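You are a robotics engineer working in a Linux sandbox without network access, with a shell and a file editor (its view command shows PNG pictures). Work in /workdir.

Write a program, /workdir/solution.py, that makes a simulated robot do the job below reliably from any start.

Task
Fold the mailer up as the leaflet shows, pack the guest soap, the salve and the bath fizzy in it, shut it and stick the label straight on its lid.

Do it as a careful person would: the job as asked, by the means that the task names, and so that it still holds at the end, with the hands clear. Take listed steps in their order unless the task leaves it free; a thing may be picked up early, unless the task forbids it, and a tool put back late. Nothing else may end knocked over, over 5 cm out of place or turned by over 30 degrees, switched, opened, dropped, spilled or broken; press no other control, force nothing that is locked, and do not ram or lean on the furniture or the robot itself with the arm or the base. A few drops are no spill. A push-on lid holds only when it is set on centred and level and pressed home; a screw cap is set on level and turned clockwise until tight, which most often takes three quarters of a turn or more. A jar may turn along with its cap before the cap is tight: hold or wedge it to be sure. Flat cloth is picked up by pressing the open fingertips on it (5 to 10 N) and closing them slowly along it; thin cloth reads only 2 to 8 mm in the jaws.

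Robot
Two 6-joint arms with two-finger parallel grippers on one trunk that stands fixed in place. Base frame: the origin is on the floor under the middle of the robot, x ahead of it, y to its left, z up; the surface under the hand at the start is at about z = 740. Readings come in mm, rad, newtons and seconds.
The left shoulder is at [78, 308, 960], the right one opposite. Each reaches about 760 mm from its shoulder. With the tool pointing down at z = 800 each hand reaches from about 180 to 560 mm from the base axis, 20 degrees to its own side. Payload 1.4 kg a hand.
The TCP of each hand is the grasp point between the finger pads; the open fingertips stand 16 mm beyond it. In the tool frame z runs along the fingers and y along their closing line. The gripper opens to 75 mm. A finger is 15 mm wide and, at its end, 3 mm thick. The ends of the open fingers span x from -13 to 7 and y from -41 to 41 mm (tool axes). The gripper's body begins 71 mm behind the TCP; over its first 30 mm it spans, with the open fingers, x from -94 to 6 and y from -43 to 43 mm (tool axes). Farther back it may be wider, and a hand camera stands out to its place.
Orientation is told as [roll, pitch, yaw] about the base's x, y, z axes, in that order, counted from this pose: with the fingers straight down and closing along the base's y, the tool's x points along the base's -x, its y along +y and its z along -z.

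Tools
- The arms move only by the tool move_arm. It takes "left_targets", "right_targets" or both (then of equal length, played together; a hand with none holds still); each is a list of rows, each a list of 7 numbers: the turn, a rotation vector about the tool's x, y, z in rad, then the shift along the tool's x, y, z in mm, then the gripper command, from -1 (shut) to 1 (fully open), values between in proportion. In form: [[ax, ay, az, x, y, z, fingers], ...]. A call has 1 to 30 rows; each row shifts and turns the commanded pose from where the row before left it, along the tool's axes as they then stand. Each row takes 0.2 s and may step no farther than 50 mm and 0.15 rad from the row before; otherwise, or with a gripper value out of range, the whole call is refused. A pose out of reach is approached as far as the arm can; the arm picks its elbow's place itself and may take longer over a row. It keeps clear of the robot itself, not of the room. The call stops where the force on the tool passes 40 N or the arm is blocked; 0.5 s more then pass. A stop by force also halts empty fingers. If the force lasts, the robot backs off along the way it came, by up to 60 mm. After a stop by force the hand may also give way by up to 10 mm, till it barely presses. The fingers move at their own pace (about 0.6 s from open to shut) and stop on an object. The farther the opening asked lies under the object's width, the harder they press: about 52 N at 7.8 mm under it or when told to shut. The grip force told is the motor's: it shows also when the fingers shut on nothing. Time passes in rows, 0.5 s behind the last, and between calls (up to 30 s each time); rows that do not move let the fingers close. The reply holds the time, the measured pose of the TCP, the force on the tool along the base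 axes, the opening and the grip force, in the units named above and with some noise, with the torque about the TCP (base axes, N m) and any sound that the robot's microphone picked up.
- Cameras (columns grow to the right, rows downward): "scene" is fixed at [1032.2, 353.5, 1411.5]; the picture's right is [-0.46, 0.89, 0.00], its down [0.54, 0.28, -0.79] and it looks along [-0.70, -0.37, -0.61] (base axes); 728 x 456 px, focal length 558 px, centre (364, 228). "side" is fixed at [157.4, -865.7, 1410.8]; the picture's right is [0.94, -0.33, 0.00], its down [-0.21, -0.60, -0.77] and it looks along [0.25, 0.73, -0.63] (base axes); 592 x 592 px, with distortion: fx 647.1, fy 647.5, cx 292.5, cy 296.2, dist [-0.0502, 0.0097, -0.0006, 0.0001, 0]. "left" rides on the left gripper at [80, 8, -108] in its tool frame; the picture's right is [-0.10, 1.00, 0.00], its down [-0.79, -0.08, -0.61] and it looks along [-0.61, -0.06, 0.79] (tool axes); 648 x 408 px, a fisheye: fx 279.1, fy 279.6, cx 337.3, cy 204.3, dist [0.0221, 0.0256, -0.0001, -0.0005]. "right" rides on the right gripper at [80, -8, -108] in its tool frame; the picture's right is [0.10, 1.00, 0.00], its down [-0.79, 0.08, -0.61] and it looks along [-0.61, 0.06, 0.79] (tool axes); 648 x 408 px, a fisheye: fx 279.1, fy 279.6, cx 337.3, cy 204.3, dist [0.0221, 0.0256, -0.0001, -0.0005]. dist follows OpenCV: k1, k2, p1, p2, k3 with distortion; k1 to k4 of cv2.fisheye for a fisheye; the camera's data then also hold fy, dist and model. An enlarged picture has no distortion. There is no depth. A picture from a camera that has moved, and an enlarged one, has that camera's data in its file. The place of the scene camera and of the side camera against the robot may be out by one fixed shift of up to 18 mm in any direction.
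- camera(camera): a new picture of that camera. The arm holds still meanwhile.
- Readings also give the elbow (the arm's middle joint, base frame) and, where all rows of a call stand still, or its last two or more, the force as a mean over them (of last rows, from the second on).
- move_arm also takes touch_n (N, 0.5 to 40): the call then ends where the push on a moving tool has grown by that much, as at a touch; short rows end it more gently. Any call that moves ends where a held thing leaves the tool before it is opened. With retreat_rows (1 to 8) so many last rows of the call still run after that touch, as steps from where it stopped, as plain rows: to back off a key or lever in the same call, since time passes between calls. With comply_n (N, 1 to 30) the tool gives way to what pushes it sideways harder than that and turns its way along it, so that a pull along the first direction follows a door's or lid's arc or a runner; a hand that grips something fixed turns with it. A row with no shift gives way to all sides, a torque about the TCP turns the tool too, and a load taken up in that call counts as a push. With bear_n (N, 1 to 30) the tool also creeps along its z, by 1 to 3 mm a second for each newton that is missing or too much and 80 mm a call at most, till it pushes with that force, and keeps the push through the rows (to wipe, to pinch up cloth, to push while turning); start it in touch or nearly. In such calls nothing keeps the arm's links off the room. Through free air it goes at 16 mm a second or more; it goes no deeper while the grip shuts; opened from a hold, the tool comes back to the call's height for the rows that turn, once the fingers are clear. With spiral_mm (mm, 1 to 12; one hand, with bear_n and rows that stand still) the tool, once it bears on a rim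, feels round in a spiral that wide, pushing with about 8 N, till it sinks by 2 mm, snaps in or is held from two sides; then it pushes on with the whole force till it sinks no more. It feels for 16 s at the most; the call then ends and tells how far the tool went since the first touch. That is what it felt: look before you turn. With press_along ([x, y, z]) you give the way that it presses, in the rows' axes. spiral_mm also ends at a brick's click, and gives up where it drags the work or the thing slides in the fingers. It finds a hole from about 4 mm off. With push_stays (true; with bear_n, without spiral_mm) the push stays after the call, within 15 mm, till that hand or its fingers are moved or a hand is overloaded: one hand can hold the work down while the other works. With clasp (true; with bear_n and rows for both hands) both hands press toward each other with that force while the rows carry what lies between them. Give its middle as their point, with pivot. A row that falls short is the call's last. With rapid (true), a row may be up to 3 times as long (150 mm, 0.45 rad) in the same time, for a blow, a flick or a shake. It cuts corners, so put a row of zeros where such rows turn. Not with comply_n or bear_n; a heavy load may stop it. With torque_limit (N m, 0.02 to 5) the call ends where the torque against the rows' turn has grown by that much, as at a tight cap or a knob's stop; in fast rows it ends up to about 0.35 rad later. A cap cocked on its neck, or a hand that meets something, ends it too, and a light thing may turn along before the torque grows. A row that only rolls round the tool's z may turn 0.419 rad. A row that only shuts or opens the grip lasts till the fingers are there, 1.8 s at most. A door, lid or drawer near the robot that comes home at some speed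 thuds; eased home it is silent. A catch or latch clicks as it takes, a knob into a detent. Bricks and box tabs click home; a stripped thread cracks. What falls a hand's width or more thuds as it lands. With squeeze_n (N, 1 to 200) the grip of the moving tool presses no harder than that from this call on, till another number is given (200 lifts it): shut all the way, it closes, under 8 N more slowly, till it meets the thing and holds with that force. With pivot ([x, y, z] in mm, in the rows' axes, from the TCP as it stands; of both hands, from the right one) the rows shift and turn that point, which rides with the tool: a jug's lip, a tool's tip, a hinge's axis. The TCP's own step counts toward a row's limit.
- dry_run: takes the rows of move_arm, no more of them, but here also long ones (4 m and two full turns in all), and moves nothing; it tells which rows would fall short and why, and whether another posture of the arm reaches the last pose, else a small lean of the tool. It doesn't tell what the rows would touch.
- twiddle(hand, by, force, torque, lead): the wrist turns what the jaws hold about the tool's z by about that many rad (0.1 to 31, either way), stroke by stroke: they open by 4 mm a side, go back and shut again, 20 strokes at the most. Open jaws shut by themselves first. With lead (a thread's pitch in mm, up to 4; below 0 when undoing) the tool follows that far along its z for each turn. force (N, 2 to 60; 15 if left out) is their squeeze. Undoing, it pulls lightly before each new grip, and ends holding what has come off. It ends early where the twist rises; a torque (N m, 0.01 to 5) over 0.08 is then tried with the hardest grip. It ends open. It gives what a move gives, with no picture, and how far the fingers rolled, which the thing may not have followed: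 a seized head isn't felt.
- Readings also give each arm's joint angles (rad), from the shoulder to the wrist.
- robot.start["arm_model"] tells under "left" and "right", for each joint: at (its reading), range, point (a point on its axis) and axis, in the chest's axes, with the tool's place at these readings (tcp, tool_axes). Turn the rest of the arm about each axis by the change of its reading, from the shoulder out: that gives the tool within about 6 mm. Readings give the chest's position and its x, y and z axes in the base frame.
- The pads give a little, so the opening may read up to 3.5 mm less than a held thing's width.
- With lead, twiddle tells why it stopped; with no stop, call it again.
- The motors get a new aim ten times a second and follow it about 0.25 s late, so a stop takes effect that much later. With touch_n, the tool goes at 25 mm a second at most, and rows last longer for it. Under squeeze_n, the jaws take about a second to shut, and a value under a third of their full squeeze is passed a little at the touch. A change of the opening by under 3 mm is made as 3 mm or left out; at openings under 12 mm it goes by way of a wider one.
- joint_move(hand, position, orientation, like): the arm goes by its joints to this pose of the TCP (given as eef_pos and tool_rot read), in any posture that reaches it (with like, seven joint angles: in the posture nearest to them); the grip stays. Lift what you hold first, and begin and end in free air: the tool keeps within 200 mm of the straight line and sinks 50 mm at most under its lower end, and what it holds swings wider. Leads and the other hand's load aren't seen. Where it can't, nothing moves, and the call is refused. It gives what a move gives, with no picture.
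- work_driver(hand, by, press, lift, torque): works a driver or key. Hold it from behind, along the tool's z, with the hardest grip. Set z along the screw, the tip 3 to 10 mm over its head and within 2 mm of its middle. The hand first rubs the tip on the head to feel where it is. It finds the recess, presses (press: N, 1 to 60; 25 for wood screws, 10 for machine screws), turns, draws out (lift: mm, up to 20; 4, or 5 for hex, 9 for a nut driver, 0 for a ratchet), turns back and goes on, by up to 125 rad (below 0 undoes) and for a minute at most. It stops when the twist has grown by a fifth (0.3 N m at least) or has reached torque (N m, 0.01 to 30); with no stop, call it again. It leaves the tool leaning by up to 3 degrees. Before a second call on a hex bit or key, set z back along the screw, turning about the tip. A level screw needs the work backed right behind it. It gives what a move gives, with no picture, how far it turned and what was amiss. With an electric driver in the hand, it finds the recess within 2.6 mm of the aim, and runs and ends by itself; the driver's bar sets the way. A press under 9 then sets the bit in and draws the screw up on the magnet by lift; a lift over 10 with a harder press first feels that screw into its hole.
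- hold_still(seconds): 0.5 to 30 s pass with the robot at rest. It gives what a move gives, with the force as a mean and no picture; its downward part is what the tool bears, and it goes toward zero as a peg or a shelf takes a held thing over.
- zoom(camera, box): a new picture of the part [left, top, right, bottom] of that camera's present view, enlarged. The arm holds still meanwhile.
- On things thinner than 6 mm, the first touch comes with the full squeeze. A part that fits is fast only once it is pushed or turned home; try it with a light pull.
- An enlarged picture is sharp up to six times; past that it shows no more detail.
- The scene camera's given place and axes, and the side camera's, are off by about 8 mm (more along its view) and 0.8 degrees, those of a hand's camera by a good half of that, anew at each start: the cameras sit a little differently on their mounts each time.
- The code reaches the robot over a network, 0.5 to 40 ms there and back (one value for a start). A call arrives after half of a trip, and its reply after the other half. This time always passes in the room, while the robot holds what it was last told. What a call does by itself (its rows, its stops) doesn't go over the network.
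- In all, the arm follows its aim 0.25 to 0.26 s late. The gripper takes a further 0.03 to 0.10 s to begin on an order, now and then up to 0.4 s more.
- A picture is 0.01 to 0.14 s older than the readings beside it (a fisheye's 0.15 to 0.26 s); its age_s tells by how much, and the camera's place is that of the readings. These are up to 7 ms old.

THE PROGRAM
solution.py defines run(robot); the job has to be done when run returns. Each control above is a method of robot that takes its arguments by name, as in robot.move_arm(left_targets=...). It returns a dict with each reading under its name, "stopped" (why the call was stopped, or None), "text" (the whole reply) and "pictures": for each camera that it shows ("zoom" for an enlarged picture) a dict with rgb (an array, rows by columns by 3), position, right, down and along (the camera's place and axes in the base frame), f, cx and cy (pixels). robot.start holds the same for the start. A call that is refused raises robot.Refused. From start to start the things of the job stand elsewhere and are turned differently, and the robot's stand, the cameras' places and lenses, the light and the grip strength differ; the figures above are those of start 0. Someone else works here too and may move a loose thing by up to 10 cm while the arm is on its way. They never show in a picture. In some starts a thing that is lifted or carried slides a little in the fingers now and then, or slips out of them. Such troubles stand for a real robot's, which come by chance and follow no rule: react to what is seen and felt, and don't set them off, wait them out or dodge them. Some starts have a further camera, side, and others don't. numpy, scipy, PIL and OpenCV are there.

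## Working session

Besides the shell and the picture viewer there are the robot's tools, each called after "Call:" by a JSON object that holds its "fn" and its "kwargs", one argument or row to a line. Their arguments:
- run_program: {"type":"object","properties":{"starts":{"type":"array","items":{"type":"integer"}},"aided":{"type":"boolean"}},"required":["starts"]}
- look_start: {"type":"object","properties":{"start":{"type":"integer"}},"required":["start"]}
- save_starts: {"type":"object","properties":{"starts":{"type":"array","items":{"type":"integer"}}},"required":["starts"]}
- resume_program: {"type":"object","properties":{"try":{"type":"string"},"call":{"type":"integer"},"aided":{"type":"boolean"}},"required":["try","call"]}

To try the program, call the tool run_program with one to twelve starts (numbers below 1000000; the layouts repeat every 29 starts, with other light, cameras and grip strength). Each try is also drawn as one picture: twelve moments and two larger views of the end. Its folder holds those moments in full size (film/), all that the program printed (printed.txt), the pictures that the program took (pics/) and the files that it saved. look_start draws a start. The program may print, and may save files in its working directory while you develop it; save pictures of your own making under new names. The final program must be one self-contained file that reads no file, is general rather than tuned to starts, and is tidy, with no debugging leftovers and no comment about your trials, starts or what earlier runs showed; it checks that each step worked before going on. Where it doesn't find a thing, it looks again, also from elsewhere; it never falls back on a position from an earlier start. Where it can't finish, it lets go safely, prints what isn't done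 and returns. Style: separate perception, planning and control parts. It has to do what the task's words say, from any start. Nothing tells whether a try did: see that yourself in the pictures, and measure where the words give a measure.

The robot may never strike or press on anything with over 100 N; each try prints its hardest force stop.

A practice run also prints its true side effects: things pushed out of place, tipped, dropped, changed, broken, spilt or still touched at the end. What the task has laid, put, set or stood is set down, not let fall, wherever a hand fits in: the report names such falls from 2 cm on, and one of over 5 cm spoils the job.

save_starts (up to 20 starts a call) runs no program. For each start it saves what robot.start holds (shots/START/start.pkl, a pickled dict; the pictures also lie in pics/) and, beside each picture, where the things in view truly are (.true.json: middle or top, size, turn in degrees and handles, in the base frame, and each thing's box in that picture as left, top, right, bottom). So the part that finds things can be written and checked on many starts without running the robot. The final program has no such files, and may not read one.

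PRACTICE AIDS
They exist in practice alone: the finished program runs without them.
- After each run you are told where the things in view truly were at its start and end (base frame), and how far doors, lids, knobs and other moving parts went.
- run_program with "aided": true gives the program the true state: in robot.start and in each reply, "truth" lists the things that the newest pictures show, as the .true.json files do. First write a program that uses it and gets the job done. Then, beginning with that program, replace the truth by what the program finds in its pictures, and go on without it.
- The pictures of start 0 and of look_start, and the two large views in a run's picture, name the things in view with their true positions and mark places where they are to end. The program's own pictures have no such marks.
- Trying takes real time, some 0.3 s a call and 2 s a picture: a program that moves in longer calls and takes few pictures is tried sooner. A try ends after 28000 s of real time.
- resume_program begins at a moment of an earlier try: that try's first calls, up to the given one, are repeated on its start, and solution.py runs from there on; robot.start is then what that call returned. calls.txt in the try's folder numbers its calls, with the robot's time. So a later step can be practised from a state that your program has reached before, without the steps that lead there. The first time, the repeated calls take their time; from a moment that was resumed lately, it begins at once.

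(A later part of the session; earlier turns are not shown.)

```bash
cd /workdir && python3 - <<'E'
p='src/45_folds.py'; s=open(p).read()
a=s.index('def holding_flap'); b=s.index('def catch_front_wall')
s=s[:a]+'''def scoop_flap():
    """One finger goes in under the bent-up flap."""
    def fork(x, z, lean):
        return Waypoint((x, 175, z), -90, (lean, 0), FORK, finger=RIGHTWARD)

    return [fork(146, 20, 25), fork(143, 3, 35), fork(124, 3, 38), fork(112, 11, 40), fork(103, 16, 40)]


class Heave:
    """The hold on a lid flap that carries the back wall farthest on from its present angle."""

    def __init__(self, room, box, hand, start):
        def usable(wall, flaps):
            return next((flap for flap in flaps
                         if room.margin(hand, box @ for_hand(hand, [self.hold(wall, flap)])[0].pose) > 9), None)

        for end in np.arange(OVERFOLD, start + 20, -4):
            for self.slant in range(-10, 61, 4):
                last = usable(end, range(40 if end < 90 else 8, -1, -8))
                first = None if last is None else usable(start, range(50, 66, 5) if start < 15 else range(5, 41, 5))
                if first is not None:
                    self.start, self.end = (start, first), (end, last)
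                    self.sprung = (SPRING_BACK * end, max(5, min(last, 25)))
                    return
        raise Failure("the lid's flap is out of reach")

    def hold(self, wall, flap, opening=0.0, x=107.0, newtons=0.0):
        """Fingers that pinch the flap; at no slant they come from the side, at 90 from the top."""
        spot = np.array([x, 175, CARD / 2])
        frames = panel_frames({"back": wall, "right flap": flap})
        flat = Waypoint(spot, -90, (90, 0), opening, newtons * frames["back"][:3, 2])
        return flat.but(pose=frames["right flap"] @ turn_about(spot, (0, 0, 1), self.slant) @ flat.pose)

    def approach(self):
        """Open fingers come round a flap that still lies in the lid's plane."""
        wall, flap = self.start
        return [self.hold(wall, flap, 64, x).but(self.hold(wall, 0, x=x).pose[:3, 3] - self.hold(wall, flap, x=x).pose[:3, 3])
                for x in (170, 107)]

    def pull(self):
        return ([self.hold(*self.start, 14), self.hold(*self.start)]
                + [self.hold(wall, flap, newtons=wall / 40) for wall, flap in np.linspace(self.start, self.end, 8)])

    def relax(self):
        return [self.hold(*angles) for angles in np.linspace(self.end, self.sprung, 5)]

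    def tilt(self):
        """The lid is leant back so far that the blank's front comes off the table."""
        wall = self.sprung[0] - 21
        return [self.hold(wall, np.interp(wall, *zip(self.start, self.end)))]

    def leave(self):
        return [self.hold(*self.sprung, FORK), self.hold(*self.sprung, FORK, 160)]


'''+s[b:]
open(p,'w').write(s)
p='src/40_plan.py'; s=open(p).read()
s=s.replace("SETTING_TIME =","SPRING_BACK = 0.56  # the share of a fold that stays\nSETTING_TIME =")
open(p,'w').write(s)
p='src/60_job.py'; s=open(p).read()
a=s.index('    def heave'); b=s.index('    def fold_ears')
s=s[:a]+'''    def heave(self, hand, heave):
        self.go(hand, heave.pull())
        self.rig.wait(SETTING_TIME)
        self.mark(f"heave {heave.slant} {heave.start} {heave.end}", "back")
        self.go(hand, heave.relax(), 80)

    def carry_box(self, hand, goal):
        self.box = goal
        self.go(hand, [self.last[hand]])

    def fold_walls(self, goal):
        with self.pinned("left", (45, 172), -8, (30, -20)):
            self.do("right", lift_edge((135, 176), (1, 0), -90, 48, 40))
            self.mark("lift", "right flap")
        first = Heave(self.room, self.box, "right", 0)
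        with self.pinned("left", (10, -20), 0, (25, -8)):
            self.do("right", scoop_flap())
            self.heave("right", first)
        self.rest("left")
        self.carry_box("right", goal)
        second = Heave(self.room, self.box, "left", first.sprung[0])
        self.do("left", second.approach() + second.pull()[:1])
        self.mark("handover", "back")
        self.go("right", first.leave(), 80)
        self.rest("right")
        self.observe()
        with self.pinned("right", (50, -85), 6, (18, -27)):
            self.heave("left", second)
        catch = catch_front_wall()
        self.do("right", catch[:1])
        self.go("left", second.tilt())
        self.mark("tilt", "back", "front")
        self.go("right", catch[1:3])
        self.mark("catch")
        self.go_both({"right": catch[3:], "left": second.relax()[-1:]})
        self.go("left", second.leave(), 80)
        self.mark("up", "front")
        self.rest("left")
        self.observe()
        with self.pinned("left", (70, 18), 10, (43, -2)):
            self.go("right", fold_front_wall(75)[2:])
            self.rig.wait(SETTING_TIME)
            self.mark("front", "front")
            self.withdraw("right", (0, -25, 16), (0, -55, 16), (0, -55, 60))
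            self.rest("right")
        self.rest()

'''+s[b:]
open(p,'w').write(s)
E
python3 build.py; cat > tmp/d6.py <<'E'
import sys; sys.path.insert(0,'/workdir')
from des import *
for b,f,l in (((335,-22,-90),(538,-426,-72),740),((310,-165,-90),(400,-510,-90),640),((335,-90,-90),(430,-440,-90),680)):
    job=scene(b,f,l); job.views=((180,5),); job.at=(-60,20,80); job.span=200; job.snapping=('tilt','catch','up','front')
    job.fold_walls(on_table(370,b[1],-90)); job.mark('end')
E
time python3 tmp/d6.py
```

```text
lift t15 [335.1, -21.8, -90.0] rf=17 | 
heave 6 (0, 50) (np.float64(88.0), 24) t34 [335.5, -21.7, -89.8] back=86 rf=25 | 
handover t50 [370.3, -21.1, -89.6] back=49 rf=24 | LIMIT left 4 0, Lcam/table 24.8, FORCE left 114
heave 22 (np.float64(49.28), 5) (np.float64(136.0), 0) t69 [370.4, -20.7, -89.4] back=132 lid=4 lbe=-5 rbe=-5 rf=26 | FORCE right 43
tilt t77 [374.9, -22.5, -89.4] back=70 lid=-3 lbe=-3 lf=5 rbe=-3 rf=26 | 
catch t79 [375.0, -22.5, -89.4] back=70 lid=-3 lbe=-3 lf=5 rbe=-3 rf=26 | 
up t82 [376.1, -22.3, -88.3] front=41 back=76 lbe=-3 rbe=-3 rf=26 | 
front t99 [378.5, -23.9, -87.1] front=128 back=76 lfe=-3 lbe=-3 rbe=-3 rf=26 | 
end t109 [379.5, -24.3, -86.6] front=75 back=76 lbe=-3 rbe=-3 rf=26 | 
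lift t16 [310.1, -164.7, -90.0] rf=17 | 
heave 10 (0, 55) (np.float64(88.0), 40) t35 [310.2, -164.7, -90.0] back=85 lid=4 rf=40 | 
handover t49 [366.8, -168.5, -88.6] back=47 lid=3 rf=26 | 
heave 22 (np.float64(49.28), 5) (np.float64(136.0), 0) t69 [367.5, -168.4, -88.6] back=132 lid=5 lbe=-4 rfe=3 rbe=-4 rf=30 | Lfin1/left flap 0.4, LIMIT right 3 0, FORCE right 41
tilt t76 [369.9, -171.3, -88.7] back=70 lbe=-3 lf=4 rfe=3 rbe=-3 rf=30 | LIMIT right 3 0
catch t78 [369.9, -171.3, -88.7] back=70 lbe=-3 lf=4 rfe=3 rbe=-3 rf=30 | 
up t81 [369.1, -170.0, -88.0] front=46 back=76 lbe=-3 rfe=3 rbe=-3 rf=30 | 
front t98 [371.6, -171.3, -87.0] front=129 back=76 lfe=-3 lbe=-3 rbe=-3 rf=30 | LIMnear Lbody~Rbody -42
end t108 [372.4, -171.4, -86.4] front=75 back=75 lbe=-3 rbe=-3 rf=30 | 
lift t15 [335.1, -89.5, -90.0] rf=17 | 
heave 6 (0, 50) (np.float64(88.0), 32) t34 [335.3, -89.5, -89.9] back=85 lid=3 rf=32 | 
handover t47 [370.2, -92.0, -89.3] back=49 rf=26 | LIMIT left 4 0, FORCE left 78
heave 26 (np.float64(49.28), 5) (np.float64(136.0), 0) t67 [370.6, -92.0, -89.3] back=132 lid=5 lbe=-4 rfe=3 rbe=-4 rf=26 | Rcam/feeder 10.2, FORCE right 61
tilt t74 [373.6, -95.2, -89.3] back=69 lbe=-3 lf=5 rfe=3 rbe=-3 rf=26 | 
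catch t77 [373.6, -95.1, -89.3] back=69 lbe=-3 lf=5 rfe=3 rbe=-3 rf=26 | 
up t80 [373.4, -94.4, -88.4] front=45 back=76 lbe=-3 rfe=3 rbe=-3 rf=26 | 
front t97 [376.2, -96.1, -87.1] front=128 back=76 lfe=-3 lbe=-3 rbe=-3 rf=26 | 
end t106 [377.2, -96.3, -86.5] front=75 back=75 lbe=-3 rbe=-3 rf=27 | 
real	0m25.338s
user	0m23.922s
sys	0m0.170s
```

```bash
cd /workdir && cat > src/42_room.py <<'E'
HAND_BALLS = np.array([(91, -8, -131, 21), (45, -8, -135, 8), (-45, 0, -58, 14), (-39, 0, -135, 30),
                       (-39, 0, -175, 34), *((x, y, -92, 14) for x in (-79, -39, 1) for y in (-33, 33))])
FINGER_BALLS = np.array([(0, 0, -5, 6), (-4, 0, -18, 11), (0, 4, -38, 10), (-22, 4, -38, 10), (0, 10, -62, 14),
                         (-36, 8, -60, 14), (-70, 10, -74, 14)])


def arm_balls(hand, angles, opening=None):
    """Centres and radii of balls that fill an arm; with an opening, its fingers too."""
    tip, joints, axes = arm_chain(angles)
    balls = HAND_BALLS if opening is None else np.vstack(
        [HAND_BALLS] + [(FINGER_BALLS + (0, opening / 2, 0, 0)) * (1, side, 1, 1) for side in (-1, 1)])
    forearm = joints[3] + np.outer((0, 60, 120, 180), rotation(FOREARM_BEND * axes[2]) @ unit(joints[2] - joints[3]))
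    centres = np.vstack([apply(tip, balls[:, :3]), joints[4] - 58 * axes[4], joints[2], forearm])
    return centres * (1, SIDE[hand], 1), np.r_[balls[:, 3], 38, 45, 46, 36, 36, 36]


def mailer_balls(box, angles):
    """Centres and radii of small balls that cover the mailer."""
    frames = panel_frames(angles)
    centres = np.vstack([apply(box @ frames[name], panel.samples()) for name, panel in PANELS.items()])
    return centres, np.full(len(centres), 4.0)


def box_distance(points, centre, half):
    beyond = np.abs(points - centre) - half
    return np.linalg.norm(np.maximum(beyond, 0), axis=-1) + np.minimum(beyond.max(-1), 0)


class Room:
    """What stands around the mailer, each thing as a frame on the table."""

    def __init__(self, feeder, tray, leaflet, edge):
        self.feeder, self.tray, self.leaflet, self.edge = feeder, tray, leaflet, edge

    def clearance(self, points):
        """Distance from the feeder, the tray with its goods, the leaflet and the robot's trunk."""
        return np.min([box_distance(apply(inverse(self.feeder), points), 0, (60, 60, 76)),
                       box_distance(apply(inverse(self.feeder), points), (0, -60, 75), (30, 25, 1)),
                       box_distance(apply(inverse(self.tray), points), 0, (85, 110, 30)),
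                       apply(inverse(self.leaflet), points) @ (0, -cosd(20), sind(20)),
                       box_distance(points, (0, 0, 821), (157, 440, 33))], 0)

    def free(self, centres, radii):
        return (np.minimum(self.clearance(centres), centres[:, 2] - TABLE_Z) - radii).min()

    def margin(self, hand, tip):
        """How much room (mm) an arm has at this pose; a degree to a joint's end counts as 2 mm."""
        return min(self.free(*arm_balls(hand, joint_angles(hand, tip))), 2 * np.degrees(joint_margin(hand, tip)))

    def route(self, hand, start, goal, opening, obstacles):
        """Poses on a short way through the joints' space that keeps off the room and the obstacles."""
        others, sizes = (np.concatenate(part) for part in zip(*obstacles))

        def clearance(angles):
            centres, radii = arm_balls(hand, angles, opening)
            return min(self.free(centres, radii), (cdist(centres, others) - sizes - radii[:, None]).min())

        def steps(*corners):
            return np.vstack([np.linspace(a, b, 2 + int(np.abs((b - a) * JOINT_LEVER).max() / 18))[1:]
                              for a, b in zip(corners, corners[1:])])

        first, last = (joint_angles(hand, within_reach(hand, tip)) for tip in (start, goal))
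        at_first, at_last = clearance(first), clearance(last)
        detours = np.random.default_rng(0).normal(size=(150, 6)) * np.linspace(0, 160, 150)[:, None] / JOINT_LEVER
        best, shortfall = None, np.inf
        for detour in detours:
            way = steps(first, *(np.clip(first + share * (last - first) + detour, JOINT_LOW + 0.1, JOINT_HIGH - 0.05)
                                 for share in (0.2, 0.8)), last)
            count, worst = np.arange(len(way)), 0.0
            wanted = np.minimum(ELBOW_ROOM, np.minimum(at_first + 2 * count, at_last + 2 * count[::-1]) - 2)
            for index in np.argsort(count % 5, kind="stable"):
                worst = max(worst, wanted[index] - clearance(way[index]))
                if worst >= shortfall:
                    break
            else:
                best, shortfall = way, worst
                if worst == 0:
                    break
        return [as_right(hand, arm_chain(angles)[0]) for angles in best[-3::-2][::-1]] + [goal], shortfall


E
python3 - <<'E'
p='src/00_head.py'; s=open(p).read()
s=s.replace("from scipy.optimize import least_squares\n","from scipy.optimize import least_squares\nfrom scipy.spatial.distance import cdist\n"); open(p,'w').write(s)
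p='src/10_mailer.py'; s=open(p).read()
s=s.replace('''        self.outline = np.array(outline, float)
''','''        self.outline = np.array(outline, float)

    def samples(self, step=16):
        """Points that are spread evenly over the panel."""
        low, high = self.outline.min(0), self.outline.max(0)
        xs, ys = (np.linspace(a, b, 2 + int((b - a) / step)) for a, b in zip(low, high))
        return [(x, y, CARD / 2) for x in xs for y in ys
                if cv2.pointPolygonTest(self.outline.astype(np.float32), (x, y), True) > -4]
'''); open(p,'w').write(s)
p='src/20_arm.py'; s=open(p).read()
s=s.replace("SHOULDER = ","JOINT_LEVER = np.array([350.0, 300.0, 280.0, 200.0, 170.0, 130.0])   # about how far the hand goes per rad\nSHOULDER = ",1); open(p,'w').write(s)
p='src/40_plan.py'; s=open(p).read()
a=s.index('def swing'); b=s.index('def survey_poses'); s=s[:a]+s[b:]
s=s.replace("FORK = ","ELBOW_ROOM = 25.0   # what an arm keeps free around it on its way\nFORK = ",1); open(p,'w').write(s)
p='src/60_job.py'; s=open(p).read()
a=s.index('        paths = {hand: [(p, opening) for p in swing'); b=s.index('    def path')
s=s[:a]+'''        paths = {}
        for hand, goal in goals.items():
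            other = OTHER[hand]
            centres, radii = arm_balls(other, joint_angles(other, rig.tip(other)), rig.opening[other])
            poses, shortfall = self.room.route(hand, rig.aim(hand), goal, max(opening, rig.opening[hand]),
                                               [(centres, radii + 10), mailer_balls(self.box, self.angles)])
            if shortfall > 0:
                print('route short', hand, round(shortfall))
            paths[hand] = [(p, opening) for p in poses]
        return rig.move(paths, 230)

'''+s[b:]
s=s.replace('''        self.go(hand, heave.relax(), 80)
''','''        self.go(hand, heave.relax(), 80)
        self.angles["back"] = heave.sprung[0]
''')
open(p,'w').write(s)
p='des.py'; s=open(p).read()
s=s.replace("on_table(*(tray or (450,box[1]+370,0)))","on_table(*(tray or (450,box[1]+350,0)))"); open(p,'w').write(s)
E
python3 build.py; time python3 tmp/d6.py | grep -v '| $' | sed 's/np.float64//g'
```

```text
handover t51 [370.3, -21.1, -89.6] back=49 rf=24 | LIMIT left 4 0, Lcam/table 25.7, FORCE left 109
heave 22 ((49.28), 5) ((136.0), 0) t73 [370.4, -20.7, -89.4] back=132 lid=4 lbe=-5 rbe=-5 rf=26 | FORCE right 43
heave 22 ((49.28), 5) ((136.0), 0) t73 [367.6, -168.4, -88.6] back=132 lid=5 lbe=-4 rfe=3 rbe=-4 rf=30 | Lfin1/left flap 0.4, LIMIT right 3 0, FORCE right 41
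tilt t80 [370.0, -171.3, -88.7] back=70 lbe=-3 lf=4 rfe=3 rbe=-3 rf=30 | LIMIT right 3 0
handover t50 [370.2, -92.1, -89.3] back=49 rf=26 | LIMIT left 4 0, FORCE left 68
heave 26 ((49.28), 5) ((136.0), 0) t71 [370.6, -92.1, -89.3] back=132 lid=5 lbe=-4 rfe=3 rbe=-4 rf=26 | Rcam/feeder 10.2, FORCE right 61
real	0m26.611s
user	0m25.358s
sys	0m0.253s
```

```bash
cd /workdir && cat >> des.py <<'E'
import traceback
def watch(job):
    mv=job.rig.move
    def f(paths,*a,**k):
        r=mv(paths,*a,**k); bad={k:v for k,v in job.sim.hits.items() if k[:3] in('LIM','FOR') or ('fin' not in k and v>.2)}
        if bad:
            fr=[x for x in traceback.extract_stack() if x.filename.endswith('lib.py')]
            print('   !',bad,'<'.join(x.name for x in fr[::-1]),fr[0].line[:50] if fr else '',[np.degrees(joint_angles(h,p[-1][0])).round().astype(int).tolist() for h,p in paths.items()])
            for k in bad: del job.sim.hits[k]
        return r
    job.rig.move=f
E
sed -i 's/job=scene(b,f,l);/job=scene(b,f,l); watch(job);/' tmp/d6.py; python3 tmp/d6.py | grep '!\|route' | sed 's/np.float64//g'
```

```text
   ! {'LIMIT left 4': 0, 'Lcam/table': (9.5), 'FORCE left': 109} travel<do<fold_walls self.do("left", second.approach() + second.pull()[ [[0, 87, 14, 108, 23, -77]]
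   ! {'LIMIT left 4': 0, 'Lcam/table': (25.7)} go_both<go<do<fold_walls self.do("left", second.approach() + second.pull()[ [[7, 72, 42, 77, 20, -59]]
   ! {'FORCE right': 43} go_both<go<do<pinned<__enter__<fold_walls with self.pinned("right", (50, -85), 6, (18, -27)) [[57, 23, 150, -18, 98, -42]]
   ! {'LIMIT right 3': 0, 'FORCE right': 83} go_both<go<do<pinned<__enter__<fold_walls with self.pinned("right", (50, -85), 6, (18, -27)) [[24, 10, 175, -31, 83, -70]]
   ! {'FORCE right': 42} go_both<go<heave<fold_walls self.heave("left", second) [[47, 38, 148, -78, 64, -55]]
   ! {'LIMIT right 3': 0} go_both<go<withdraw<pinned<__exit__<fold_walls with self.pinned("right", (50, -85), 6, (18, -27)) [[24, -33, 160, 21, 84, -72]]
   ! {'LIMIT left 4': 0, 'FORCE left': 68} travel<do<fold_walls self.do("left", second.approach() + second.pull()[ [[8, 80, 25, 89, 23, -60]]
   ! {'LIMIT left 4': 0} go_both<go<do<fold_walls self.do("left", second.approach() + second.pull()[ [[15, 73, 38, 67, 23, -43]]
   ! {'Rcam/feeder': (10.2)} go_both<go<fold_walls self.go("right", first.leave(), 80) [[-14, 43, 94, 41, 21, -48]]
   ! {'FORCE right': 61} go_both<go<do<pinned<__enter__<fold_walls with self.pinned("right", (50, -85), 6, (18, -27)) [[45, 16, 164, -26, 93, -52]]
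```

```bash
cd /workdir && python3 - <<'E'
p='src/45_folds.py'; s=open(p).read()
a=s.index('class Heave'); b=s.index('def catch_front_wall')
s=s[:a]+'''class Heave:
    """A hand pinches a lid flap and carries the back wall over with it.

    `start` and `end` hold the wall's and the flap's angle.  At no slant the fingers come from the
    side, at 90 degrees they would come from the tuck.
    """

    def __init__(self, slant, start, end):
        self.slant, self.start, self.end = slant, start, end
        self.sprung = (SPRING_BACK * end[0], np.clip(end[1], 5, 25))

    def hold(self, wall, flap, opening=0.0, newtons=0.0):
        spot = np.array([107, 175, CARD / 2])
        frames = panel_frames({"back": wall, "right flap": flap})
        flat = Waypoint(spot, -90, (90, 0), opening, newtons * frames["back"][:3, 2])
        return flat.but(pose=frames["right flap"] @ turn_about(spot, (0, 0, 1), self.slant) @ flat.pose)

    def approach(self):
        """Open fingers come round a flap that still lies in the lid's plane."""
        around = self.hold(*self.start, 64)
        around = around.but(self.hold(self.start[0], -self.start[1] / 2).pose[:3, 3] - around.pose[:3, 3])
        return [around.but(back=48), around, self.hold(*self.start, 14)]

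    def pull(self):
        return ([self.hold(*self.start, 14), self.hold(*self.start)]
                + [self.hold(wall, flap, newtons=wall / 40) for wall, flap in np.linspace(self.start, self.end, 8)])

    def relax(self):
        return [self.hold(*angles) for angles in np.linspace(self.end, self.sprung, 5)]

    def tilt(self):
        """The lid is leant back so far that the blank's front comes off the table."""
        wall = self.sprung[0] - 21
        return [self.hold(wall, np.interp(wall, *zip(self.start, self.end)))]

    def leave(self):
        return [self.hold(*self.sprung, 30).but(back=back) for back in (0, 40)]


def plan_heave(room, hand, box, wall, goal):
    """The heave that takes the back wall farthest on from this angle and lets go with the box at `goal`."""
    def usable(stroke, frame=box):
        return all(room.margin(hand, frame @ step.pose) > 9 for step in for_hand(hand, stroke))

    for end in np.arange(OVERFOLD, wall + 20, -4):
        for slant, last in itertools.product(range(-10, 55, 4), range(40 if end < 90 else 8, -1, -8)):
            heave = Heave(slant, None, (end, last))
            if usable([heave.hold(end, last)]) and usable(heave.leave(), goal):
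                for first in range(5, 41, 5) if wall else range(50, 66, 5):
                    heave.start = (wall, first)
                    if usable(heave.approach() if wall else []) and usable(heave.pull()):
                        return heave
    raise Failure("the lid's flap is out of reach")


'''+s[b:]
a=s.index('def pin_down'); b=s.index('def drag')
s=s[:a]+'''def pin_down(spot, heading, lean, against=(0, 0)):
    """A fingertip comes down on the flat card and keeps it from sliding."""
    touch = Waypoint((*spot, CARD), heading, lean).against(DOWN)
    return [touch.but((0, 0, 70)), touch.but((0, 0, 6)), touch.but(force=15 * DOWN),
            touch.but(force=20 * DOWN + 6 * np.array([*against, 0]))]


def plan_pin(room, hand, box, spots, obstacles, against=(0, 0)):
    """The most upright pin, on the earliest of these spots, that leaves the arm enough room."""
    def merit(choice):
        rank, heading, *lean = choice
        above, low = (box @ step.pose for step in for_hand(hand, pin_down(spots[rank], heading, lean)[:2]))
        angles = joint_angles(hand, low)
        space = min(room.margin(hand, above), room.margin(hand, low), gap_between(arm_balls(hand, angles), obstacles),
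                    gap_between(arm_balls(hand, angles, 0.0, 30), obstacles) + 8)
        return min(space, 22) - 0.1 * np.hypot(*lean) - 0.01 * abs(heading) - 2 * rank

    rank, heading, *lean = best = max(itertools.product(range(len(spots)), range(-90, 31, 15), range(0, 49, 8),
                                                        range(-32, 9, 8)), key=merit)
    print("pin", hand, spots[rank], heading, lean, round(merit(best)))
    return pin_down(spots[rank], heading, lean, against)


'''+s[b:]
open(p,'w').write(s)
p='src/00_head.py'; s=open(p).read()
s=s.replace("import copy\n","import copy\nimport itertools\n"); open(p,'w').write(s)
p='src/42_room.py'; s=open(p).read()
s=s.replace('''def arm_balls(hand, angles, opening=None):
    """Centres and radii of balls that fill an arm; with an opening, its fingers too."""''','''def arm_balls(hand, angles, opening=None, bare=0.0):
    """Balls (x, y, z, radius) that fill an arm; with an opening also its fingers, but for `bare` mm."""''')
s=s.replace('''    forearm = joints[3]''','''    balls = balls[balls[:, 2] < -bare]
    forearm = joints[3]''')
s=s.replace("return centres * (1, SIDE[hand], 1), np.r_[balls[:, 3], 38, 45, 46, 36, 36, 36]","return np.c_[centres * (1, SIDE[hand], 1), np.r_[balls[:, 3], 38, 45, 46, 36, 36, 36]]")
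s=s.replace('''    """Centres and radii of small balls that cover the mailer."""''','''    """Small balls that cover the mailer."""''')
s=s.replace('''    return centres, np.full(len(centres), 4.0)
''','''    return np.c_[centres, np.full(len(centres), 3.0)]


def other_arm_balls(hand, tip, opening):
    """Balls round an arm as the other one has to see it: the robot keeps its arms well apart."""
    return arm_balls(hand, joint_angles(hand, tip), opening) + (0, 0, 0, 10)


def gap_between(balls, others):
    return (cdist(balls[:, :3], others[:, :3]) - balls[:, 3:] - others[:, 3]).min()
''')
s=s.replace('''    def free(self, centres, radii):
        return (np.minimum(self.clearance(centres), centres[:, 2] - TABLE_Z) - radii).min()''','''    def free(self, balls):
        return (np.minimum(self.clearance(balls[:, :3]), balls[:, 2] - TABLE_Z) - balls[:, 3]).min()''')
s=s.replace("self.free(*arm_balls(","self.free(arm_balls(")
s=s.replace('''        others, sizes = (np.concatenate(part) for part in zip(*obstacles))

''','').replace('''            centres, radii = arm_balls(hand, angles, opening)
            return min(self.free(centres, radii), (cdist(centres, others) - sizes - radii[:, None]).min())''','''            balls = arm_balls(hand, angles, opening)
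            return min(self.free(balls), gap_between(balls, obstacles))''')
open(p,'w').write(s)
p='src/60_job.py'; s=open(p).read()
s=s.replace('''            centres, radii = arm_balls(other, joint_angles(other, rig.tip(other)), rig.opening[other])
            poses, shortfall = self.room.route(hand, rig.aim(hand), goal, max(opening, rig.opening[hand]),
                                               [(centres, radii + 10), mailer_balls(self.box, self.angles)])
''','''            obstacles = np.vstack([other_arm_balls(other, rig.tip(other), rig.opening[other]),
                                   mailer_balls(self.box, self.angles)])
            poses, shortfall = self.room.route(hand, rig.aim(hand), goal, max(opening, rig.opening[hand]), obstacles)
''')
s=s.replace('''    def pinned(self, hand, *where):
        self.do(hand, pin_down(*where), 80)
        yield
        self.withdraw(hand, (0, 0, 6), (0, 0, 110))
''','''    def pinned(self, hand, spots, stroke, *folds, against=(0, 0)):
        """This hand holds the mailer down, out of the way of the other's stroke and of these folds."""
        other = OTHER[hand]
        obstacles = np.vstack([mailer_balls(self.box, self.angles | fold) for fold in ({}, *folds)]
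                              + [other_arm_balls(other, self.box @ step.pose, step.opening)
                                 for step in for_hand(other, stroke)])
        pin = plan_pin(self.room, hand, self.box, spots, obstacles[obstacles[:, 2] > TABLE_Z + 5], against)
        self.do(hand, pin, 80)
        yield
        self.go(hand, pin[1::-1], 120)
''')
a=s.index('    def fold_walls'); b=s.index('    def fold_ears')
s=s[:a]+'''    def fold_walls(self, goal):
        lift = lift_edge((135, 176), (1, 0), -90, 48, 40)
        with self.pinned("left", [(x, 172) for x in (30, 50, 70)], lift, against=(-1, 0)):
            self.do("right", lift)
            self.mark("lift", "right flap")
        first = plan_heave(self.room, "right", self.box, 0, goal)
        with self.pinned("left", [(10, -20)], first.pull(), {"back": first.end[0]}):
            self.do("right", scoop_flap())
            self.heave("right", first)
        self.rest("left")
        self.carry_box("right", goal)
        second = plan_heave(self.room, "left", self.box, first.sprung[0], self.box)
        self.do("left", second.approach())
        self.mark("handover", "back")
        self.go("right", first.leave(), 80)
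        self.observe()
        with self.pinned("right", [(30, -90), (60, -90)], second.pull(), {"back": 115}, {"back": OVERFOLD}):
            self.heave("left", second)
        catch = catch_front_wall()
        self.do("right", catch[:1])
        self.go("left", second.tilt())
        self.mark("tilt", "back", "front")
        self.go("right", catch[1:3])
        self.mark("catch")
        self.go_both({"right": catch[3:], "left": second.relax()[-1:]})
        self.go("left", second.leave(), 80)
        self.mark("up", "front")
        self.observe()
        fold = fold_front_wall(75)[2:]
        with self.pinned("left", [(x, 18) for x in (45, 70)], catch[-1:] + fold, {"front": OVERFOLD}):
            self.go("right", fold)
            self.rig.wait(SETTING_TIME)
            self.mark("front", "front")
            self.withdraw("right", (0, -25, 16), (0, -55, 16), (0, -55, 60))
            self.rest("right")
        self.rest()

'''+s[b:]
open(p,'w').write(s)
E
grep -n "against" exp/e1[0-9].py exp/e20.py | head -5; grep -n "pin_down\|pinned" runs/032_start3/*.py 2>/dev/null | head; ls runs/032_start3; python3 build.py; time python3 tmp/d6.py | sed 's/np.float64//g' | grep '!\|route\|pin\|heave\|end'
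```

```text
603:def pin_down(spot, heading, lean, height=110):
915:    def pinned(self, hand, *where):
916:        self.do(hand, pin_down(*where), 80)
956:        with self.pinned("left", (45, 172), -8, (30, -20)):
959:        with self.pinned("left", (10, -20), 0, (25, -8)):
967:        with self.pinned("left", (50, -85), 6, (18, -27)):
972:        with self.pinned("left", (55, 20), -10, (40, -10)):
982:        with self.pinned(OTHER[hand], (45, 0), -10, (30, -10)):
calls.txt
ck_back.pkl
ck_walls.pkl
ck_work.pkl
film
film.png
log.txt
p01_heave.png
p02_heave.png
p03_front.png
p04_front.png
pics
printed.txt
rec.pkl
solution.py
pin left (30, 172) 0 [16, 0] 20
pin left (10, -20) 0 [0, -8] 21
heave 6 (0, 50) ((88.0), 24) t35 [335.3, -21.8, -89.7] back=86 rf=25 | 
pin right (30, -90) 0 [0, -32] 17
   ! {'LIMnear Rwrist~beam': 14} go_both<go<do<pinned<__enter__<fold_walls with self.pinned("right", [(30, -90), (60, -90)],  [[67, 33, 130, 5, 113, -26]]
   ! {'LIMnear Rwrist~beam': 14} go_both<go<heave<fold_walls self.heave("left", second) [[17, 34, 165, -81, 36, -69]]
heave 22 ((49.28), 10) ((136.0), 0) t68 [370.1, -21.0, -89.4] back=132 lid=4 lbe=-5 rbe=-5 rf=26 | LIMnear Rwrist~beam 14
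   ! {'LIMnear Rwrist~beam': 14} go_both<go<heave<fold_walls self.heave("left", second) [[8, 36, 102, 23, 24, -54]]
   ! {'LIMnear Rwrist~beam': 14} go_both<go<pinned<__exit__<fold_walls with self.pinned("right", [(30, -90), (60, -90)],  [[67, 19, 127, 20, 119, -28]]
pin left (70, 18) 15 [40, -8] 9
end t103 [375.1, -23.4, -87.3] front=75 back=76 lbe=-3 rbe=-3 rf=26 | 
pin left (30, 172) 30 [16, -16] 19
pin left (10, -20) 0 [8, 0] 21
heave -6 (0, 50) ((64.0), 40) t33 [310.1, -164.8, -89.8] back=64 rf=40 | Rfin1/right flap 0.5
pin right (30, -90) 0 [0, -32] 16
   ! {'LIMnear Rwrist~beam': 14, 'LIMnear Rcyl~beam': 12, 'FORCE right': 53} go_both<go<do<pinned<__enter__<fold_walls with self.pinned("right", [(30, -90), (60, -90)],  [[49, 18, 164, -21, 107, -45]]
   ! {'LIMnear Rcyl~beam': 12, 'LIMnear Rwrist~beam': 12} go_both<go<heave<fold_walls self.heave("left", second) [[46, 38, 148, -77, 63, -55]]
heave 22 ((35.84), 20) ((136.0), 0) t66 [369.2, -168.7, -89.3] back=131 lid=6 lbe=-3 rbe=-3 rf=27 | LIMnear Rwrist~beam 12
   ! {'LIMnear Rwrist~beam': 12} go_both<go<heave<fold_walls self.heave("left", second) [[27, 41, 99, -8, 35, -22]]
   ! {'LIMnear Rcyl~beam': 13} go_both<go<pinned<__exit__<fold_walls with self.pinned("right", [(30, -90), (60, -90)],  [[49, -8, 159, 7, 113, -47]]
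pin left (70, 18) 15 [40, -8] 9
end t105 [371.1, -170.9, -88.2] front=76 back=75 lbe=-3 lf=9 rfe=-3 rbe=-3 rf=27 | 
pin left (30, 172) 15 [16, -8] 20
pin left (10, -20) 30 [0, 0] 22
heave -6 (0, 50) ((68.0), 40) t35 [335.2, -89.7, -89.9] back=67 rf=40 | 
pin right (30, -90) 0 [0, -32] 17
   ! {'LIMnear Rwrist~beam': 14} go_both<go<do<pinned<__enter__<fold_walls with self.pinned("right", [(30, -90), (60, -90)],  [[60, 24, 148, -7, 111, -34]]
   ! {'LIMnear Rwrist~beam': 14} go_both<go<heave<fold_walls self.heave("left", second) [[36, 33, 159, -79, 57, -60]]
heave 26 ((38.080000000000005), 25) ((136.0), 0) t68 [370.6, -94.1, -89.3] back=130 lid=6 lbe=-3 rbe=-3 rf=27 | LIMnear Rwrist~beam 14
   ! {'LIMnear Rwrist~beam': 14} go_both<go<heave<fold_walls self.heave("left", second) [[19, 37, 100, 11, 32, -38]]
   ! {'LIMnear Rwrist~beam': 14} go_both<go<pinned<__exit__<fold_walls with self.pinned("right", [(30, -90), (60, -90)],  [[60, 6, 144, 12, 117, -35]]
pin left (70, 18) 15 [40, -8] 9
end t102 [372.6, -96.5, -87.8] front=75 back=75 lid=4 lbe=-3 lf=13 rbe=-3 rf=27 | 
real	0m41.221s
user	0m38.254s
sys	0m0.266s
```

```bash
cd /workdir && cat > tmp/lay2.py <<'E'
import sys; sys.path.insert(0,'/workdir')
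from lib import *
import pickle
np.set_printoptions(suppress=True,precision=0,linewidth=200)
L=pickle.load(open('/workdir/tmp/lay.pkl','rb'))
c=lambda t:np.array(t.get('centre') or t.get('top'),float)
G=('guest soap','salve','bath fizzy')
for n,T in L.items():
    k=[k for k in T if 'tray' in k]
    if k and all(g in T for g in G):
        F=on_table(*c(T[k[0]])[:2],T[k[0]]['yaw']); loc=np.array([apply(inverse(F),c(T[g]))[:2] for g in G]); print(n,loc.ravel(),T['guest soap']['yaw']-T[k[0]]['yaw'],T[k[0]]['size'])
print({k for T in L.values() for k in T if 'mailer' not in k})
print([(n,[g for g in G+('label',) if g not in T]) for n,T in L.items() if any(g not in T for g in G+('label',))])
E
python3 tmp/lay2.py; ls tmp/*.py tmp/*.png exp | tr '\n' ' '; cat rect.py | head -30
```

```text
4 [ -1.  55. -32. -16.  34. -63.] 3.0 [170.0, 220.0, 14.0]
5 [ -0.  55. -33. -14.  32. -61.] 3.0 [170.0, 220.0, 14.0]
8 [  0.  55. -33. -15.  33. -62.] 3.0 [170.0, 220.0, 14.0]
9 [ -0.  55. -33. -15.  33. -61.] 3.0 [170.0, 220.0, 14.0]
12 [  0.  55. -33. -16.  33. -62.] 3.0 [170.0, 220.0, 14.0]
17 [ -0.  55. -32. -15.  34. -61.] 3.0 [170.0, 220.0, 14.0]
{'body wash bottle', 'bath fizzy', 'label', 'guest soap', 'gift order tray', 'body lotion bottle', 'salve', 'label feeder'}
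[]
tmp/a.py tmp/d1.py tmp/d2.py tmp/d3.py tmp/d4.py tmp/d5.py tmp/d6.py tmp/d6b.py tmp/h1.py tmp/lay.py tmp/lay2.py tmp/m.png tmp/m2.png tmp/r0.png tmp/r1.png tmp/scenes0.png tmp/scenes1.png tmp/t0.png tmp/t1.png tmp/t2.png tmp/t3.png  exp: a2.py a3.py a4.py a5.py a6.py dev.py e1.py e10.py e11.py e12.py e13.py e14.py e15.py e16.py e17.py e18.py e19.py e2.py e20.py e21.py e22.py e23.py e24.py e3.py e4.py e5.py e6.py e7.py e8.py e9.py flat.py frc.py lib0.py top.py import json, cv2, numpy as np
def load(p):
    c=json.load(open(p+'.json')); c['rgb']=cv2.imread(p+'.png')[:,:,::-1].copy(); return c
def project(c,P):
    P=np.asarray(P,float); d=P-np.array(c['position']); R=np.array([c['right'],c['down'],c['along']]); q=d@R.T
    x,y=q[...,0]/q[...,2],q[...,1]/q[...,2]
    m=c.get('model')
    if m=='fisheye':
        r=np.hypot(q[...,0],q[...,1])+1e-9; th=np.arctan2(r,q[...,2]); k=c['dist']; td=th*(1+k[0]*th**2+k[1]*th**4+k[2]*th**6+k[3]*th**8); x=q[...,0]/r*td; y=q[...,1]/r*td
    elif m=='radial':
        k1,k2,p1,p2,k3=c['dist']; r2=x*x+y*y; s=1+k1*r2+k2*r2*r2+k3*r2**3; x,y=x*s+2*p1*x*y+p2*(r2+2*x*x),y*s+p1*(r2+2*y*y)+2*p2*x*y
    return np.stack([c['cx']+c['f']*x,c['cy']+c.get('fy',c['f'])*y],-1)
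def rectify(c,cen,yaw,xr,yr,s,z):
    a=np.radians(yaw); X=np.array([np.cos(a),np.sin(a),0]); Y=np.array([-np.sin(a),np.cos(a),0])
    u,v=np.meshgrid(np.arange(xr[0],xr[1],1/s),np.arange(yr[1],yr[0],-1/s))
    P=np.array([cen[0],cen[1],z])+u[...,None]*X+v[...,None]*Y
    uv=project(c,P).astype(np.float32)-0.5
    return cv2.remap(c['rgb'],uv[...,0],uv[...,1],cv2.INTER_CUBIC)
if __name__=='__main__':
    c=load('runs/001_start0/pics/006_zoom')
    im=rectify(c,[312,-195],-70,(-260,260),(-150,320),3,742.5)
    cv2.imwrite('tmp/r0.png',im[:,:,::-1])
    c=load('runs/003_start7/pics/004_zoom')
    H=cv2.getPerspectiveTransform(np.float32([[1039-728,646-456],[1146-728,723-456],[1106-728,793-456],[1002-728,711-456]]),np.float32([[50,50],[50+198*4,50],[50+198*4,50+115*4],[50,50+115*4]]))
    cv2.imwrite('tmp/r1.png',cv2.warpPerspective(c['rgb'],H,(900,560),flags=cv2.INTER_CUBIC)[:,:,::-1])
```

```bash
cd /workdir && cat > tmp/lay3.py <<'E'
import sys; sys.path.insert(0,'/workdir')
from lib import *
import pickle
np.set_printoptions(suppress=True,precision=0,linewidth=200)
L=pickle.load(open('/workdir/tmp/lay.pkl','rb'))
c=lambda t:np.array(t.get('centre') or t.get('top'),float)
out={}; ims=[]
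x,y=np.meshgrid(np.arange(850,50,-4),np.arange(600,-648,-4),indexing='ij'); grid=np.stack([x,y,x*0+740.],-1)
for n,T in L.items():
    tray=on_table(*c(T['guest soap'])[:2],T['guest soap']['yaw']-3)@pose((0,-55,0))
    if np.linalg.norm(apply(tray,(33,-62,0))[:2]-c(T['bath fizzy'])[:2])>6: print('arr differs',n,apply(inverse(tray),c(T['bath fizzy'])),apply(inverse(tray),c(T['salve'])))
    lab=on_table(*c(T['label'])[:2],T['label']['yaw']); fd=lab@pose((0,38,0)); box=on_table(*c(T['mailer'])[:2],T['mailer']['yaw'])
    out[n]=dict(tray=tray,feeder=fd,box=box,label=lab,goods={g:(c(T[g]),T[g].get('yaw')) for g in('guest soap','salve','bath fizzy')})
    st=pickle.load(open(f'/workdir/shots/{n}/start.pkl','rb')); v=View(st['pictures'].get('side') or st['pictures']['scene']); im=sample(v.rgb,v.pixels(grid)).astype(np.uint8)
    cs=[]
    for F,h in((tray,(85,110)),(fd,(60,59))):
        P=apply(F,[(a*h[0],b*h[1],0) for a,b in((1,1),(1,-1),(-1,-1),(-1,1))]); cs.append(P); cv2.polylines(im,[np.c_[(600-P[:,1])/4,(850-P[:,0])/4].astype(np.int32)],True,(255,0,255))
    cv2.putText(im,str(n),(3,14),0,.5,(255,255,0),1); ims.append(im)
    print(n,place_of(box),'tray',place_of(tray),'feeder',place_of(fd),'y range',round(cs[1][:,1].max()+222),round(cs[0][:,1].min()-222))
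pickle.dump(out,open('/workdir/tmp/layouts.pkl','wb'))
cv2.imwrite('/workdir/tmp/m.png',np.vstack([np.hstack(ims[i:i+5]) for i in range(0,20,5)])[:,:,::-1])
E
python3 tmp/lay3.py
```

```text
0 [ 312. -195.  -70.] tray [509. 196.   2.] feeder [ 380. -541. -123.] y range -236 -139
1 [418. -62. -76.] tray [504. 351. 130.] feeder [ 544. -440. -101.] y range -148 -6
2 [ 387. -167.  -59.] tray [394. 179.  58.] feeder [ 508. -532. -128.] y range -227 -174
3 [ 417.  -44. -102.] tray [576. 303. 112.] feeder [ 538. -426.  -72.] y range -129 -39
4 [ 323.  -90. -118.] tray [443. 257. 151.] feeder [ 484. -453. -106.] y range -158 -102
5 [ 437.  -54. -107.] tray [440. 303. 132.] feeder [ 600. -417. -124.] y range -113 -56
6 [ 226.  -90. -100.] tray [392. 370. 123.] feeder [ 421. -414.  -60.] y range -111 17
7 [421. -43. -95.] tray [663. 266. -33.] feeder [ 636. -457.  -65.] y range -156 -95
8 [ 267. -109.  -61.] tray [367. 358.  80.] feeder [ 463. -392.  -63.] y range -90 34
9 [ 259.  -78. -107.] tray [401. 340.   4.] feeder [ 378. -451. -103.] y range -157 2
10 [268. -75. -61.] tray [394. 308. 120.] feeder [ 409. -366. -110.] y range -67 -42
11 [ 260. -120.  -80.] tray [ 501.  262. -126.] feeder [ 391. -488.  -59.] y range -185 -93
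12 [384.  -6. -85.] tray [369. 348. 106.] feeder [ 452. -340.  -58.] y range -36 14
13 [ 273.  -21. -124.] tray [503. 327. 123.] feeder [ 394. -437.  -94.] y range -151 -26
14 [ 417. -109. -101.] tray [462. 262.  23.] feeder [ 585. -486.  -74.] y range -190 -94
15 [ 287. -198.  -57.] tray [480. 199.   4.] feeder [ 486. -495.  -82.] y range -205 -139
16 [432. -14. -86.] tray [559. 298.   6.] feeder [ 557. -399. -122.] y range -95 -42
17 [ 214. -201. -112.] tray [261. 213. 132.] feeder [ 464. -499.  -56.] y range -194 -146
18 [ 493.  -88. -122.] tray [560. 332. 158.] feeder [ 536. -399. -114.] y range -99 -24
19 [ 291.  -41. -114.] tray [519. 255. 115.] feeder [ 449. -447. -118.] y range -144 -90
```

View /workdir/tmp/m.png

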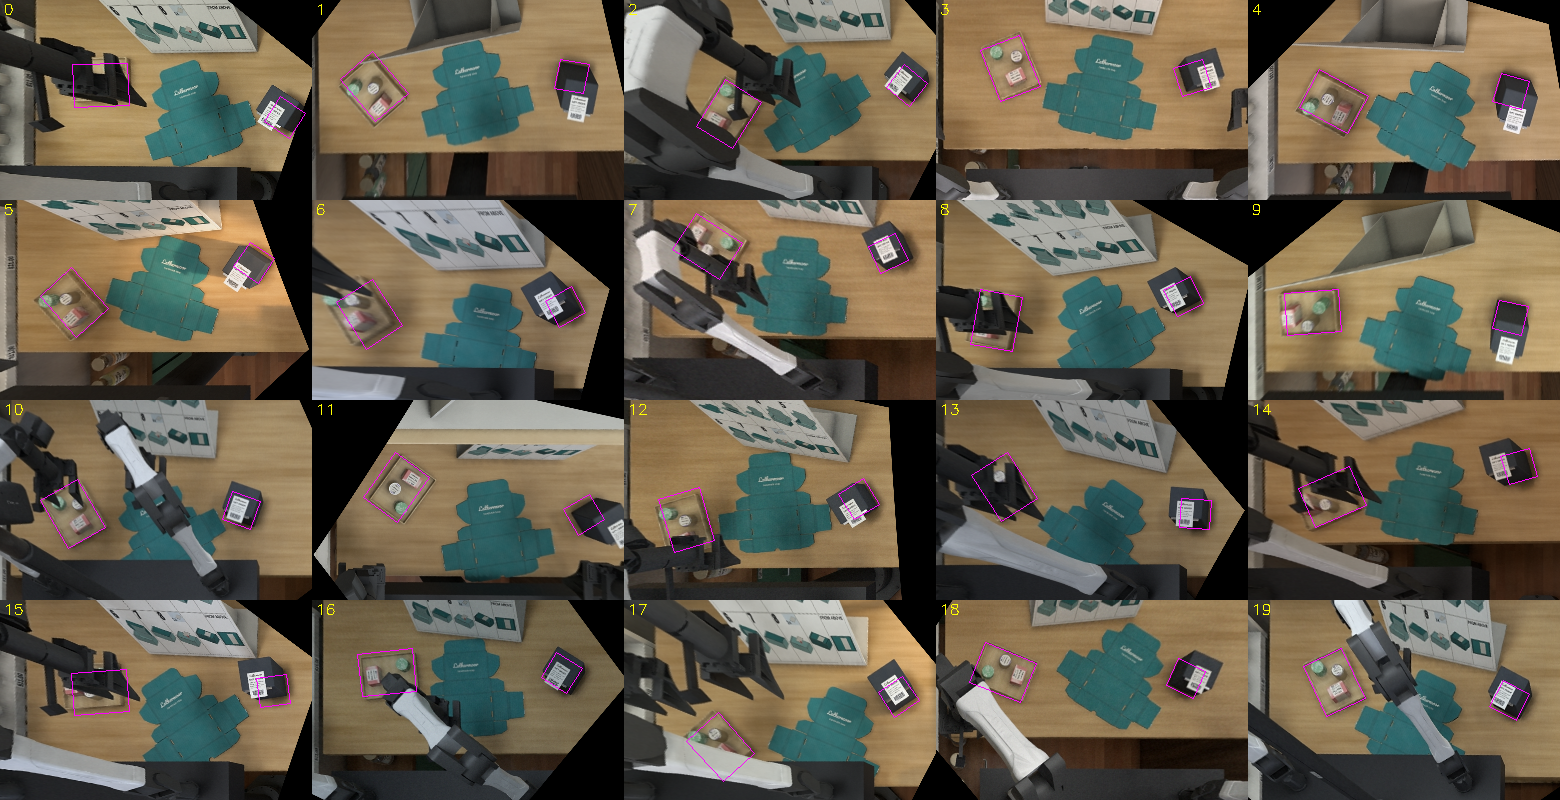

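```bash
cd /workdir && python3 - <<'E'
p='src/45_folds.py'; s=open(p).read()
s=s.replace('''    return [touch.but((0, 0, 70)), touch.but((0, 0, 6)), touch.but(force=15 * DOWN),
            touch.but(force=20 * DOWN + 6 * np.array([*against, 0]))]''','''    stroke = [touch.but((0, 0, 70)), touch.but((0, 0, 6)), touch.but(force=13 * DOWN)]
    return stroke + any(against) * [touch.but(force=20 * DOWN + 6 * np.array([*against, 0]))]''')
open(p,'w').write(s)
p='exp/dev.py'; s=open(p).read()
s+='''
def true_room(job,feeder,tray,leaf,edge): job.room=Room(on_table(*feeder),on_table(*tray),on_table(leaf,0,-90),edge)
'''
open(p,'w').write(s)
E
cat > exp/e24.py <<'E'
Job.observe=true_observe; PEEK.update(('handover','tilt','catch','up','front'))
def run(robot):
    job=begin(robot); rig=job.rig; true_room(job,(538,-426,-72),(576,303,112),715,250); job.observe()
    job.fold_walls(on_table(385,-30,-90)); job.mark('end','front','back'); job.observe(); checkpoint(job,'walls')
E
python3 build.py exp/e24.py runs/027_start3/ck_flat.pkl
```

```text
resume at call 88
```

Call:
{"fn": "resume_program", "kwargs": {
  "try": "027_start3",
  "call": 88,
  "aided": true
}}

```text
start 3: the program ran to its end; ended at 217 s after 62 calls; force stops 0; side effects: none; picture: runs/038_start3/film.png
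truly, at the start (base frame, mm): mailer middle [417.0, -44.0, 741.0], turned -102.0 degrees; guest soap middle [525.0, 282.0, 757.0], turned 115.0 degrees; mailer inside top [420.0, -45.0, 743.0], turned -102.0 degrees; salve middle [602.0, 278.0, 756.0], turned 107.0 degrees; bath fizzy middle [620.0, 357.0, 756.0], turned -68.0 degrees; label middle [502.0, -438.0, 815.0], turned -72.0 degrees; body wash bottle middle [249.0, 667.0, 1155.0], turned 3.0 degrees; body wash bottle middle [368.0, 668.0, 1155.0], turned -3.0 degrees; body lotion bottle middle [249.0, 666.0, 842.0], turned 0.0 degrees; body wash bottle middle [309.0, 713.0, 1155.0], turned -1.0 degrees; body lotion bottle middle [132.0, 661.0, 842.0], turned 1.0 degrees; body lotion bottle middle [367.0, 664.0, 842.0], turned 1.0 degrees; body lotion bottle middle [310.0, 706.0, 842.0], turned 7.0 degrees; body wash bottle middle [426.0, 713.0, 1155.0], turned 7.0 degrees; body wash bottle middle [485.0, 672.0, 1155.0], turned 0.0 degrees; body lotion bottle middle [74.0, 706.0, 842.0], turned 5.0 degrees
truly, at the end (base frame, mm): mailer middle [410.0, -19.0, 741.0], turned -83.0 degrees; guest soap middle [525.0, 282.0, 757.0], turned 115.0 degrees; mailer inside top [414.0, -19.0, 743.0], turned -83.0 degrees; salve middle [602.0, 278.0, 756.0], turned 107.0 degrees; bath fizzy middle [620.0, 357.0, 756.0], turned -68.0 degrees; label middle [502.0, -438.0, 815.0], turned -72.0 degrees; mailer right front ear middle [340.0, -148.0, 744.0], turned to 1.0 degrees (shut 90.0, open 0.0); mailer left inner wall middle [388.0, 171.0, 743.0], turned to -0.0 degrees (shut 90.0, open 0.0); mailer right inner wall middle [432.0, -210.0, 742.0], turned to -0.0 degrees (shut 90.0, open 0.0); mailer right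 wall top middle [428.0, -178.0, 742.0], turned to -0.0 degrees (shut 90.0, open 0.0); mailer left wall top middle [391.0, 140.0, 742.0], turned to -0.0 degrees (shut 90.0, open 0.0); mailer right outer wall middle [424.0, -146.0, 742.0], turned to 0.4 degrees (shut 90.0, open 0.0); mailer left front ear middle [312.0, 90.0, 744.0], turned to 0.3 degrees (shut 90.0, open 0.0); mailer right lid wing middle [511.0, -115.0, 851.0], turned to 22.1 degrees (shut 90.0, open 0.0); mailer left lid wing middle [493.0, 99.0, 848.0], turned to 1.4 degrees (shut 90.0, open 0.0); mailer left outer wall middle [395.0, 107.0, 742.0], turned to 0.7 degrees (shut 90.0, open 0.0)
truly, parts that move: mailer right inner wall turns from 90 (shut) to 0 (open) degrees: -0 at the start, -0 to -0 on the way, -0 at the end; mailer right wall top turns from 90 (shut) to 0 (open) degrees: -0 at the start, -0 to -0 on the way, -0 at the end; mailer left inner wall turns from 90 (shut) to 0 (open) degrees: -0 at the start, -0 to -0 on the way, -0 at the end; mailer right outer wall turns from 90 (shut) to 0 (open) degrees: 0.1 at the start, 0.1 to 2.3 on the way, 0.4 at the end; mailer right front ear turns from 90 (shut) to 0 (open) degrees: 0 at the start, 0 to 1.1 on the way, 1 at the end; mailer left wall top turns from 90 (shut) to 0 (open) degrees: -0 at the start, -0 to -0 on the way, -0 at the end; mailer right back ear turns from 90 (shut) to 0 (open) degrees: 0 at the start, 0 to 0.7 on the way, 0.7 at the end; mailer left outer wall turns from 90 (shut) to 0 (open) degrees: 0.1 at the start, 0.1 to 0.7 on the way, 0.7 at the end
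```

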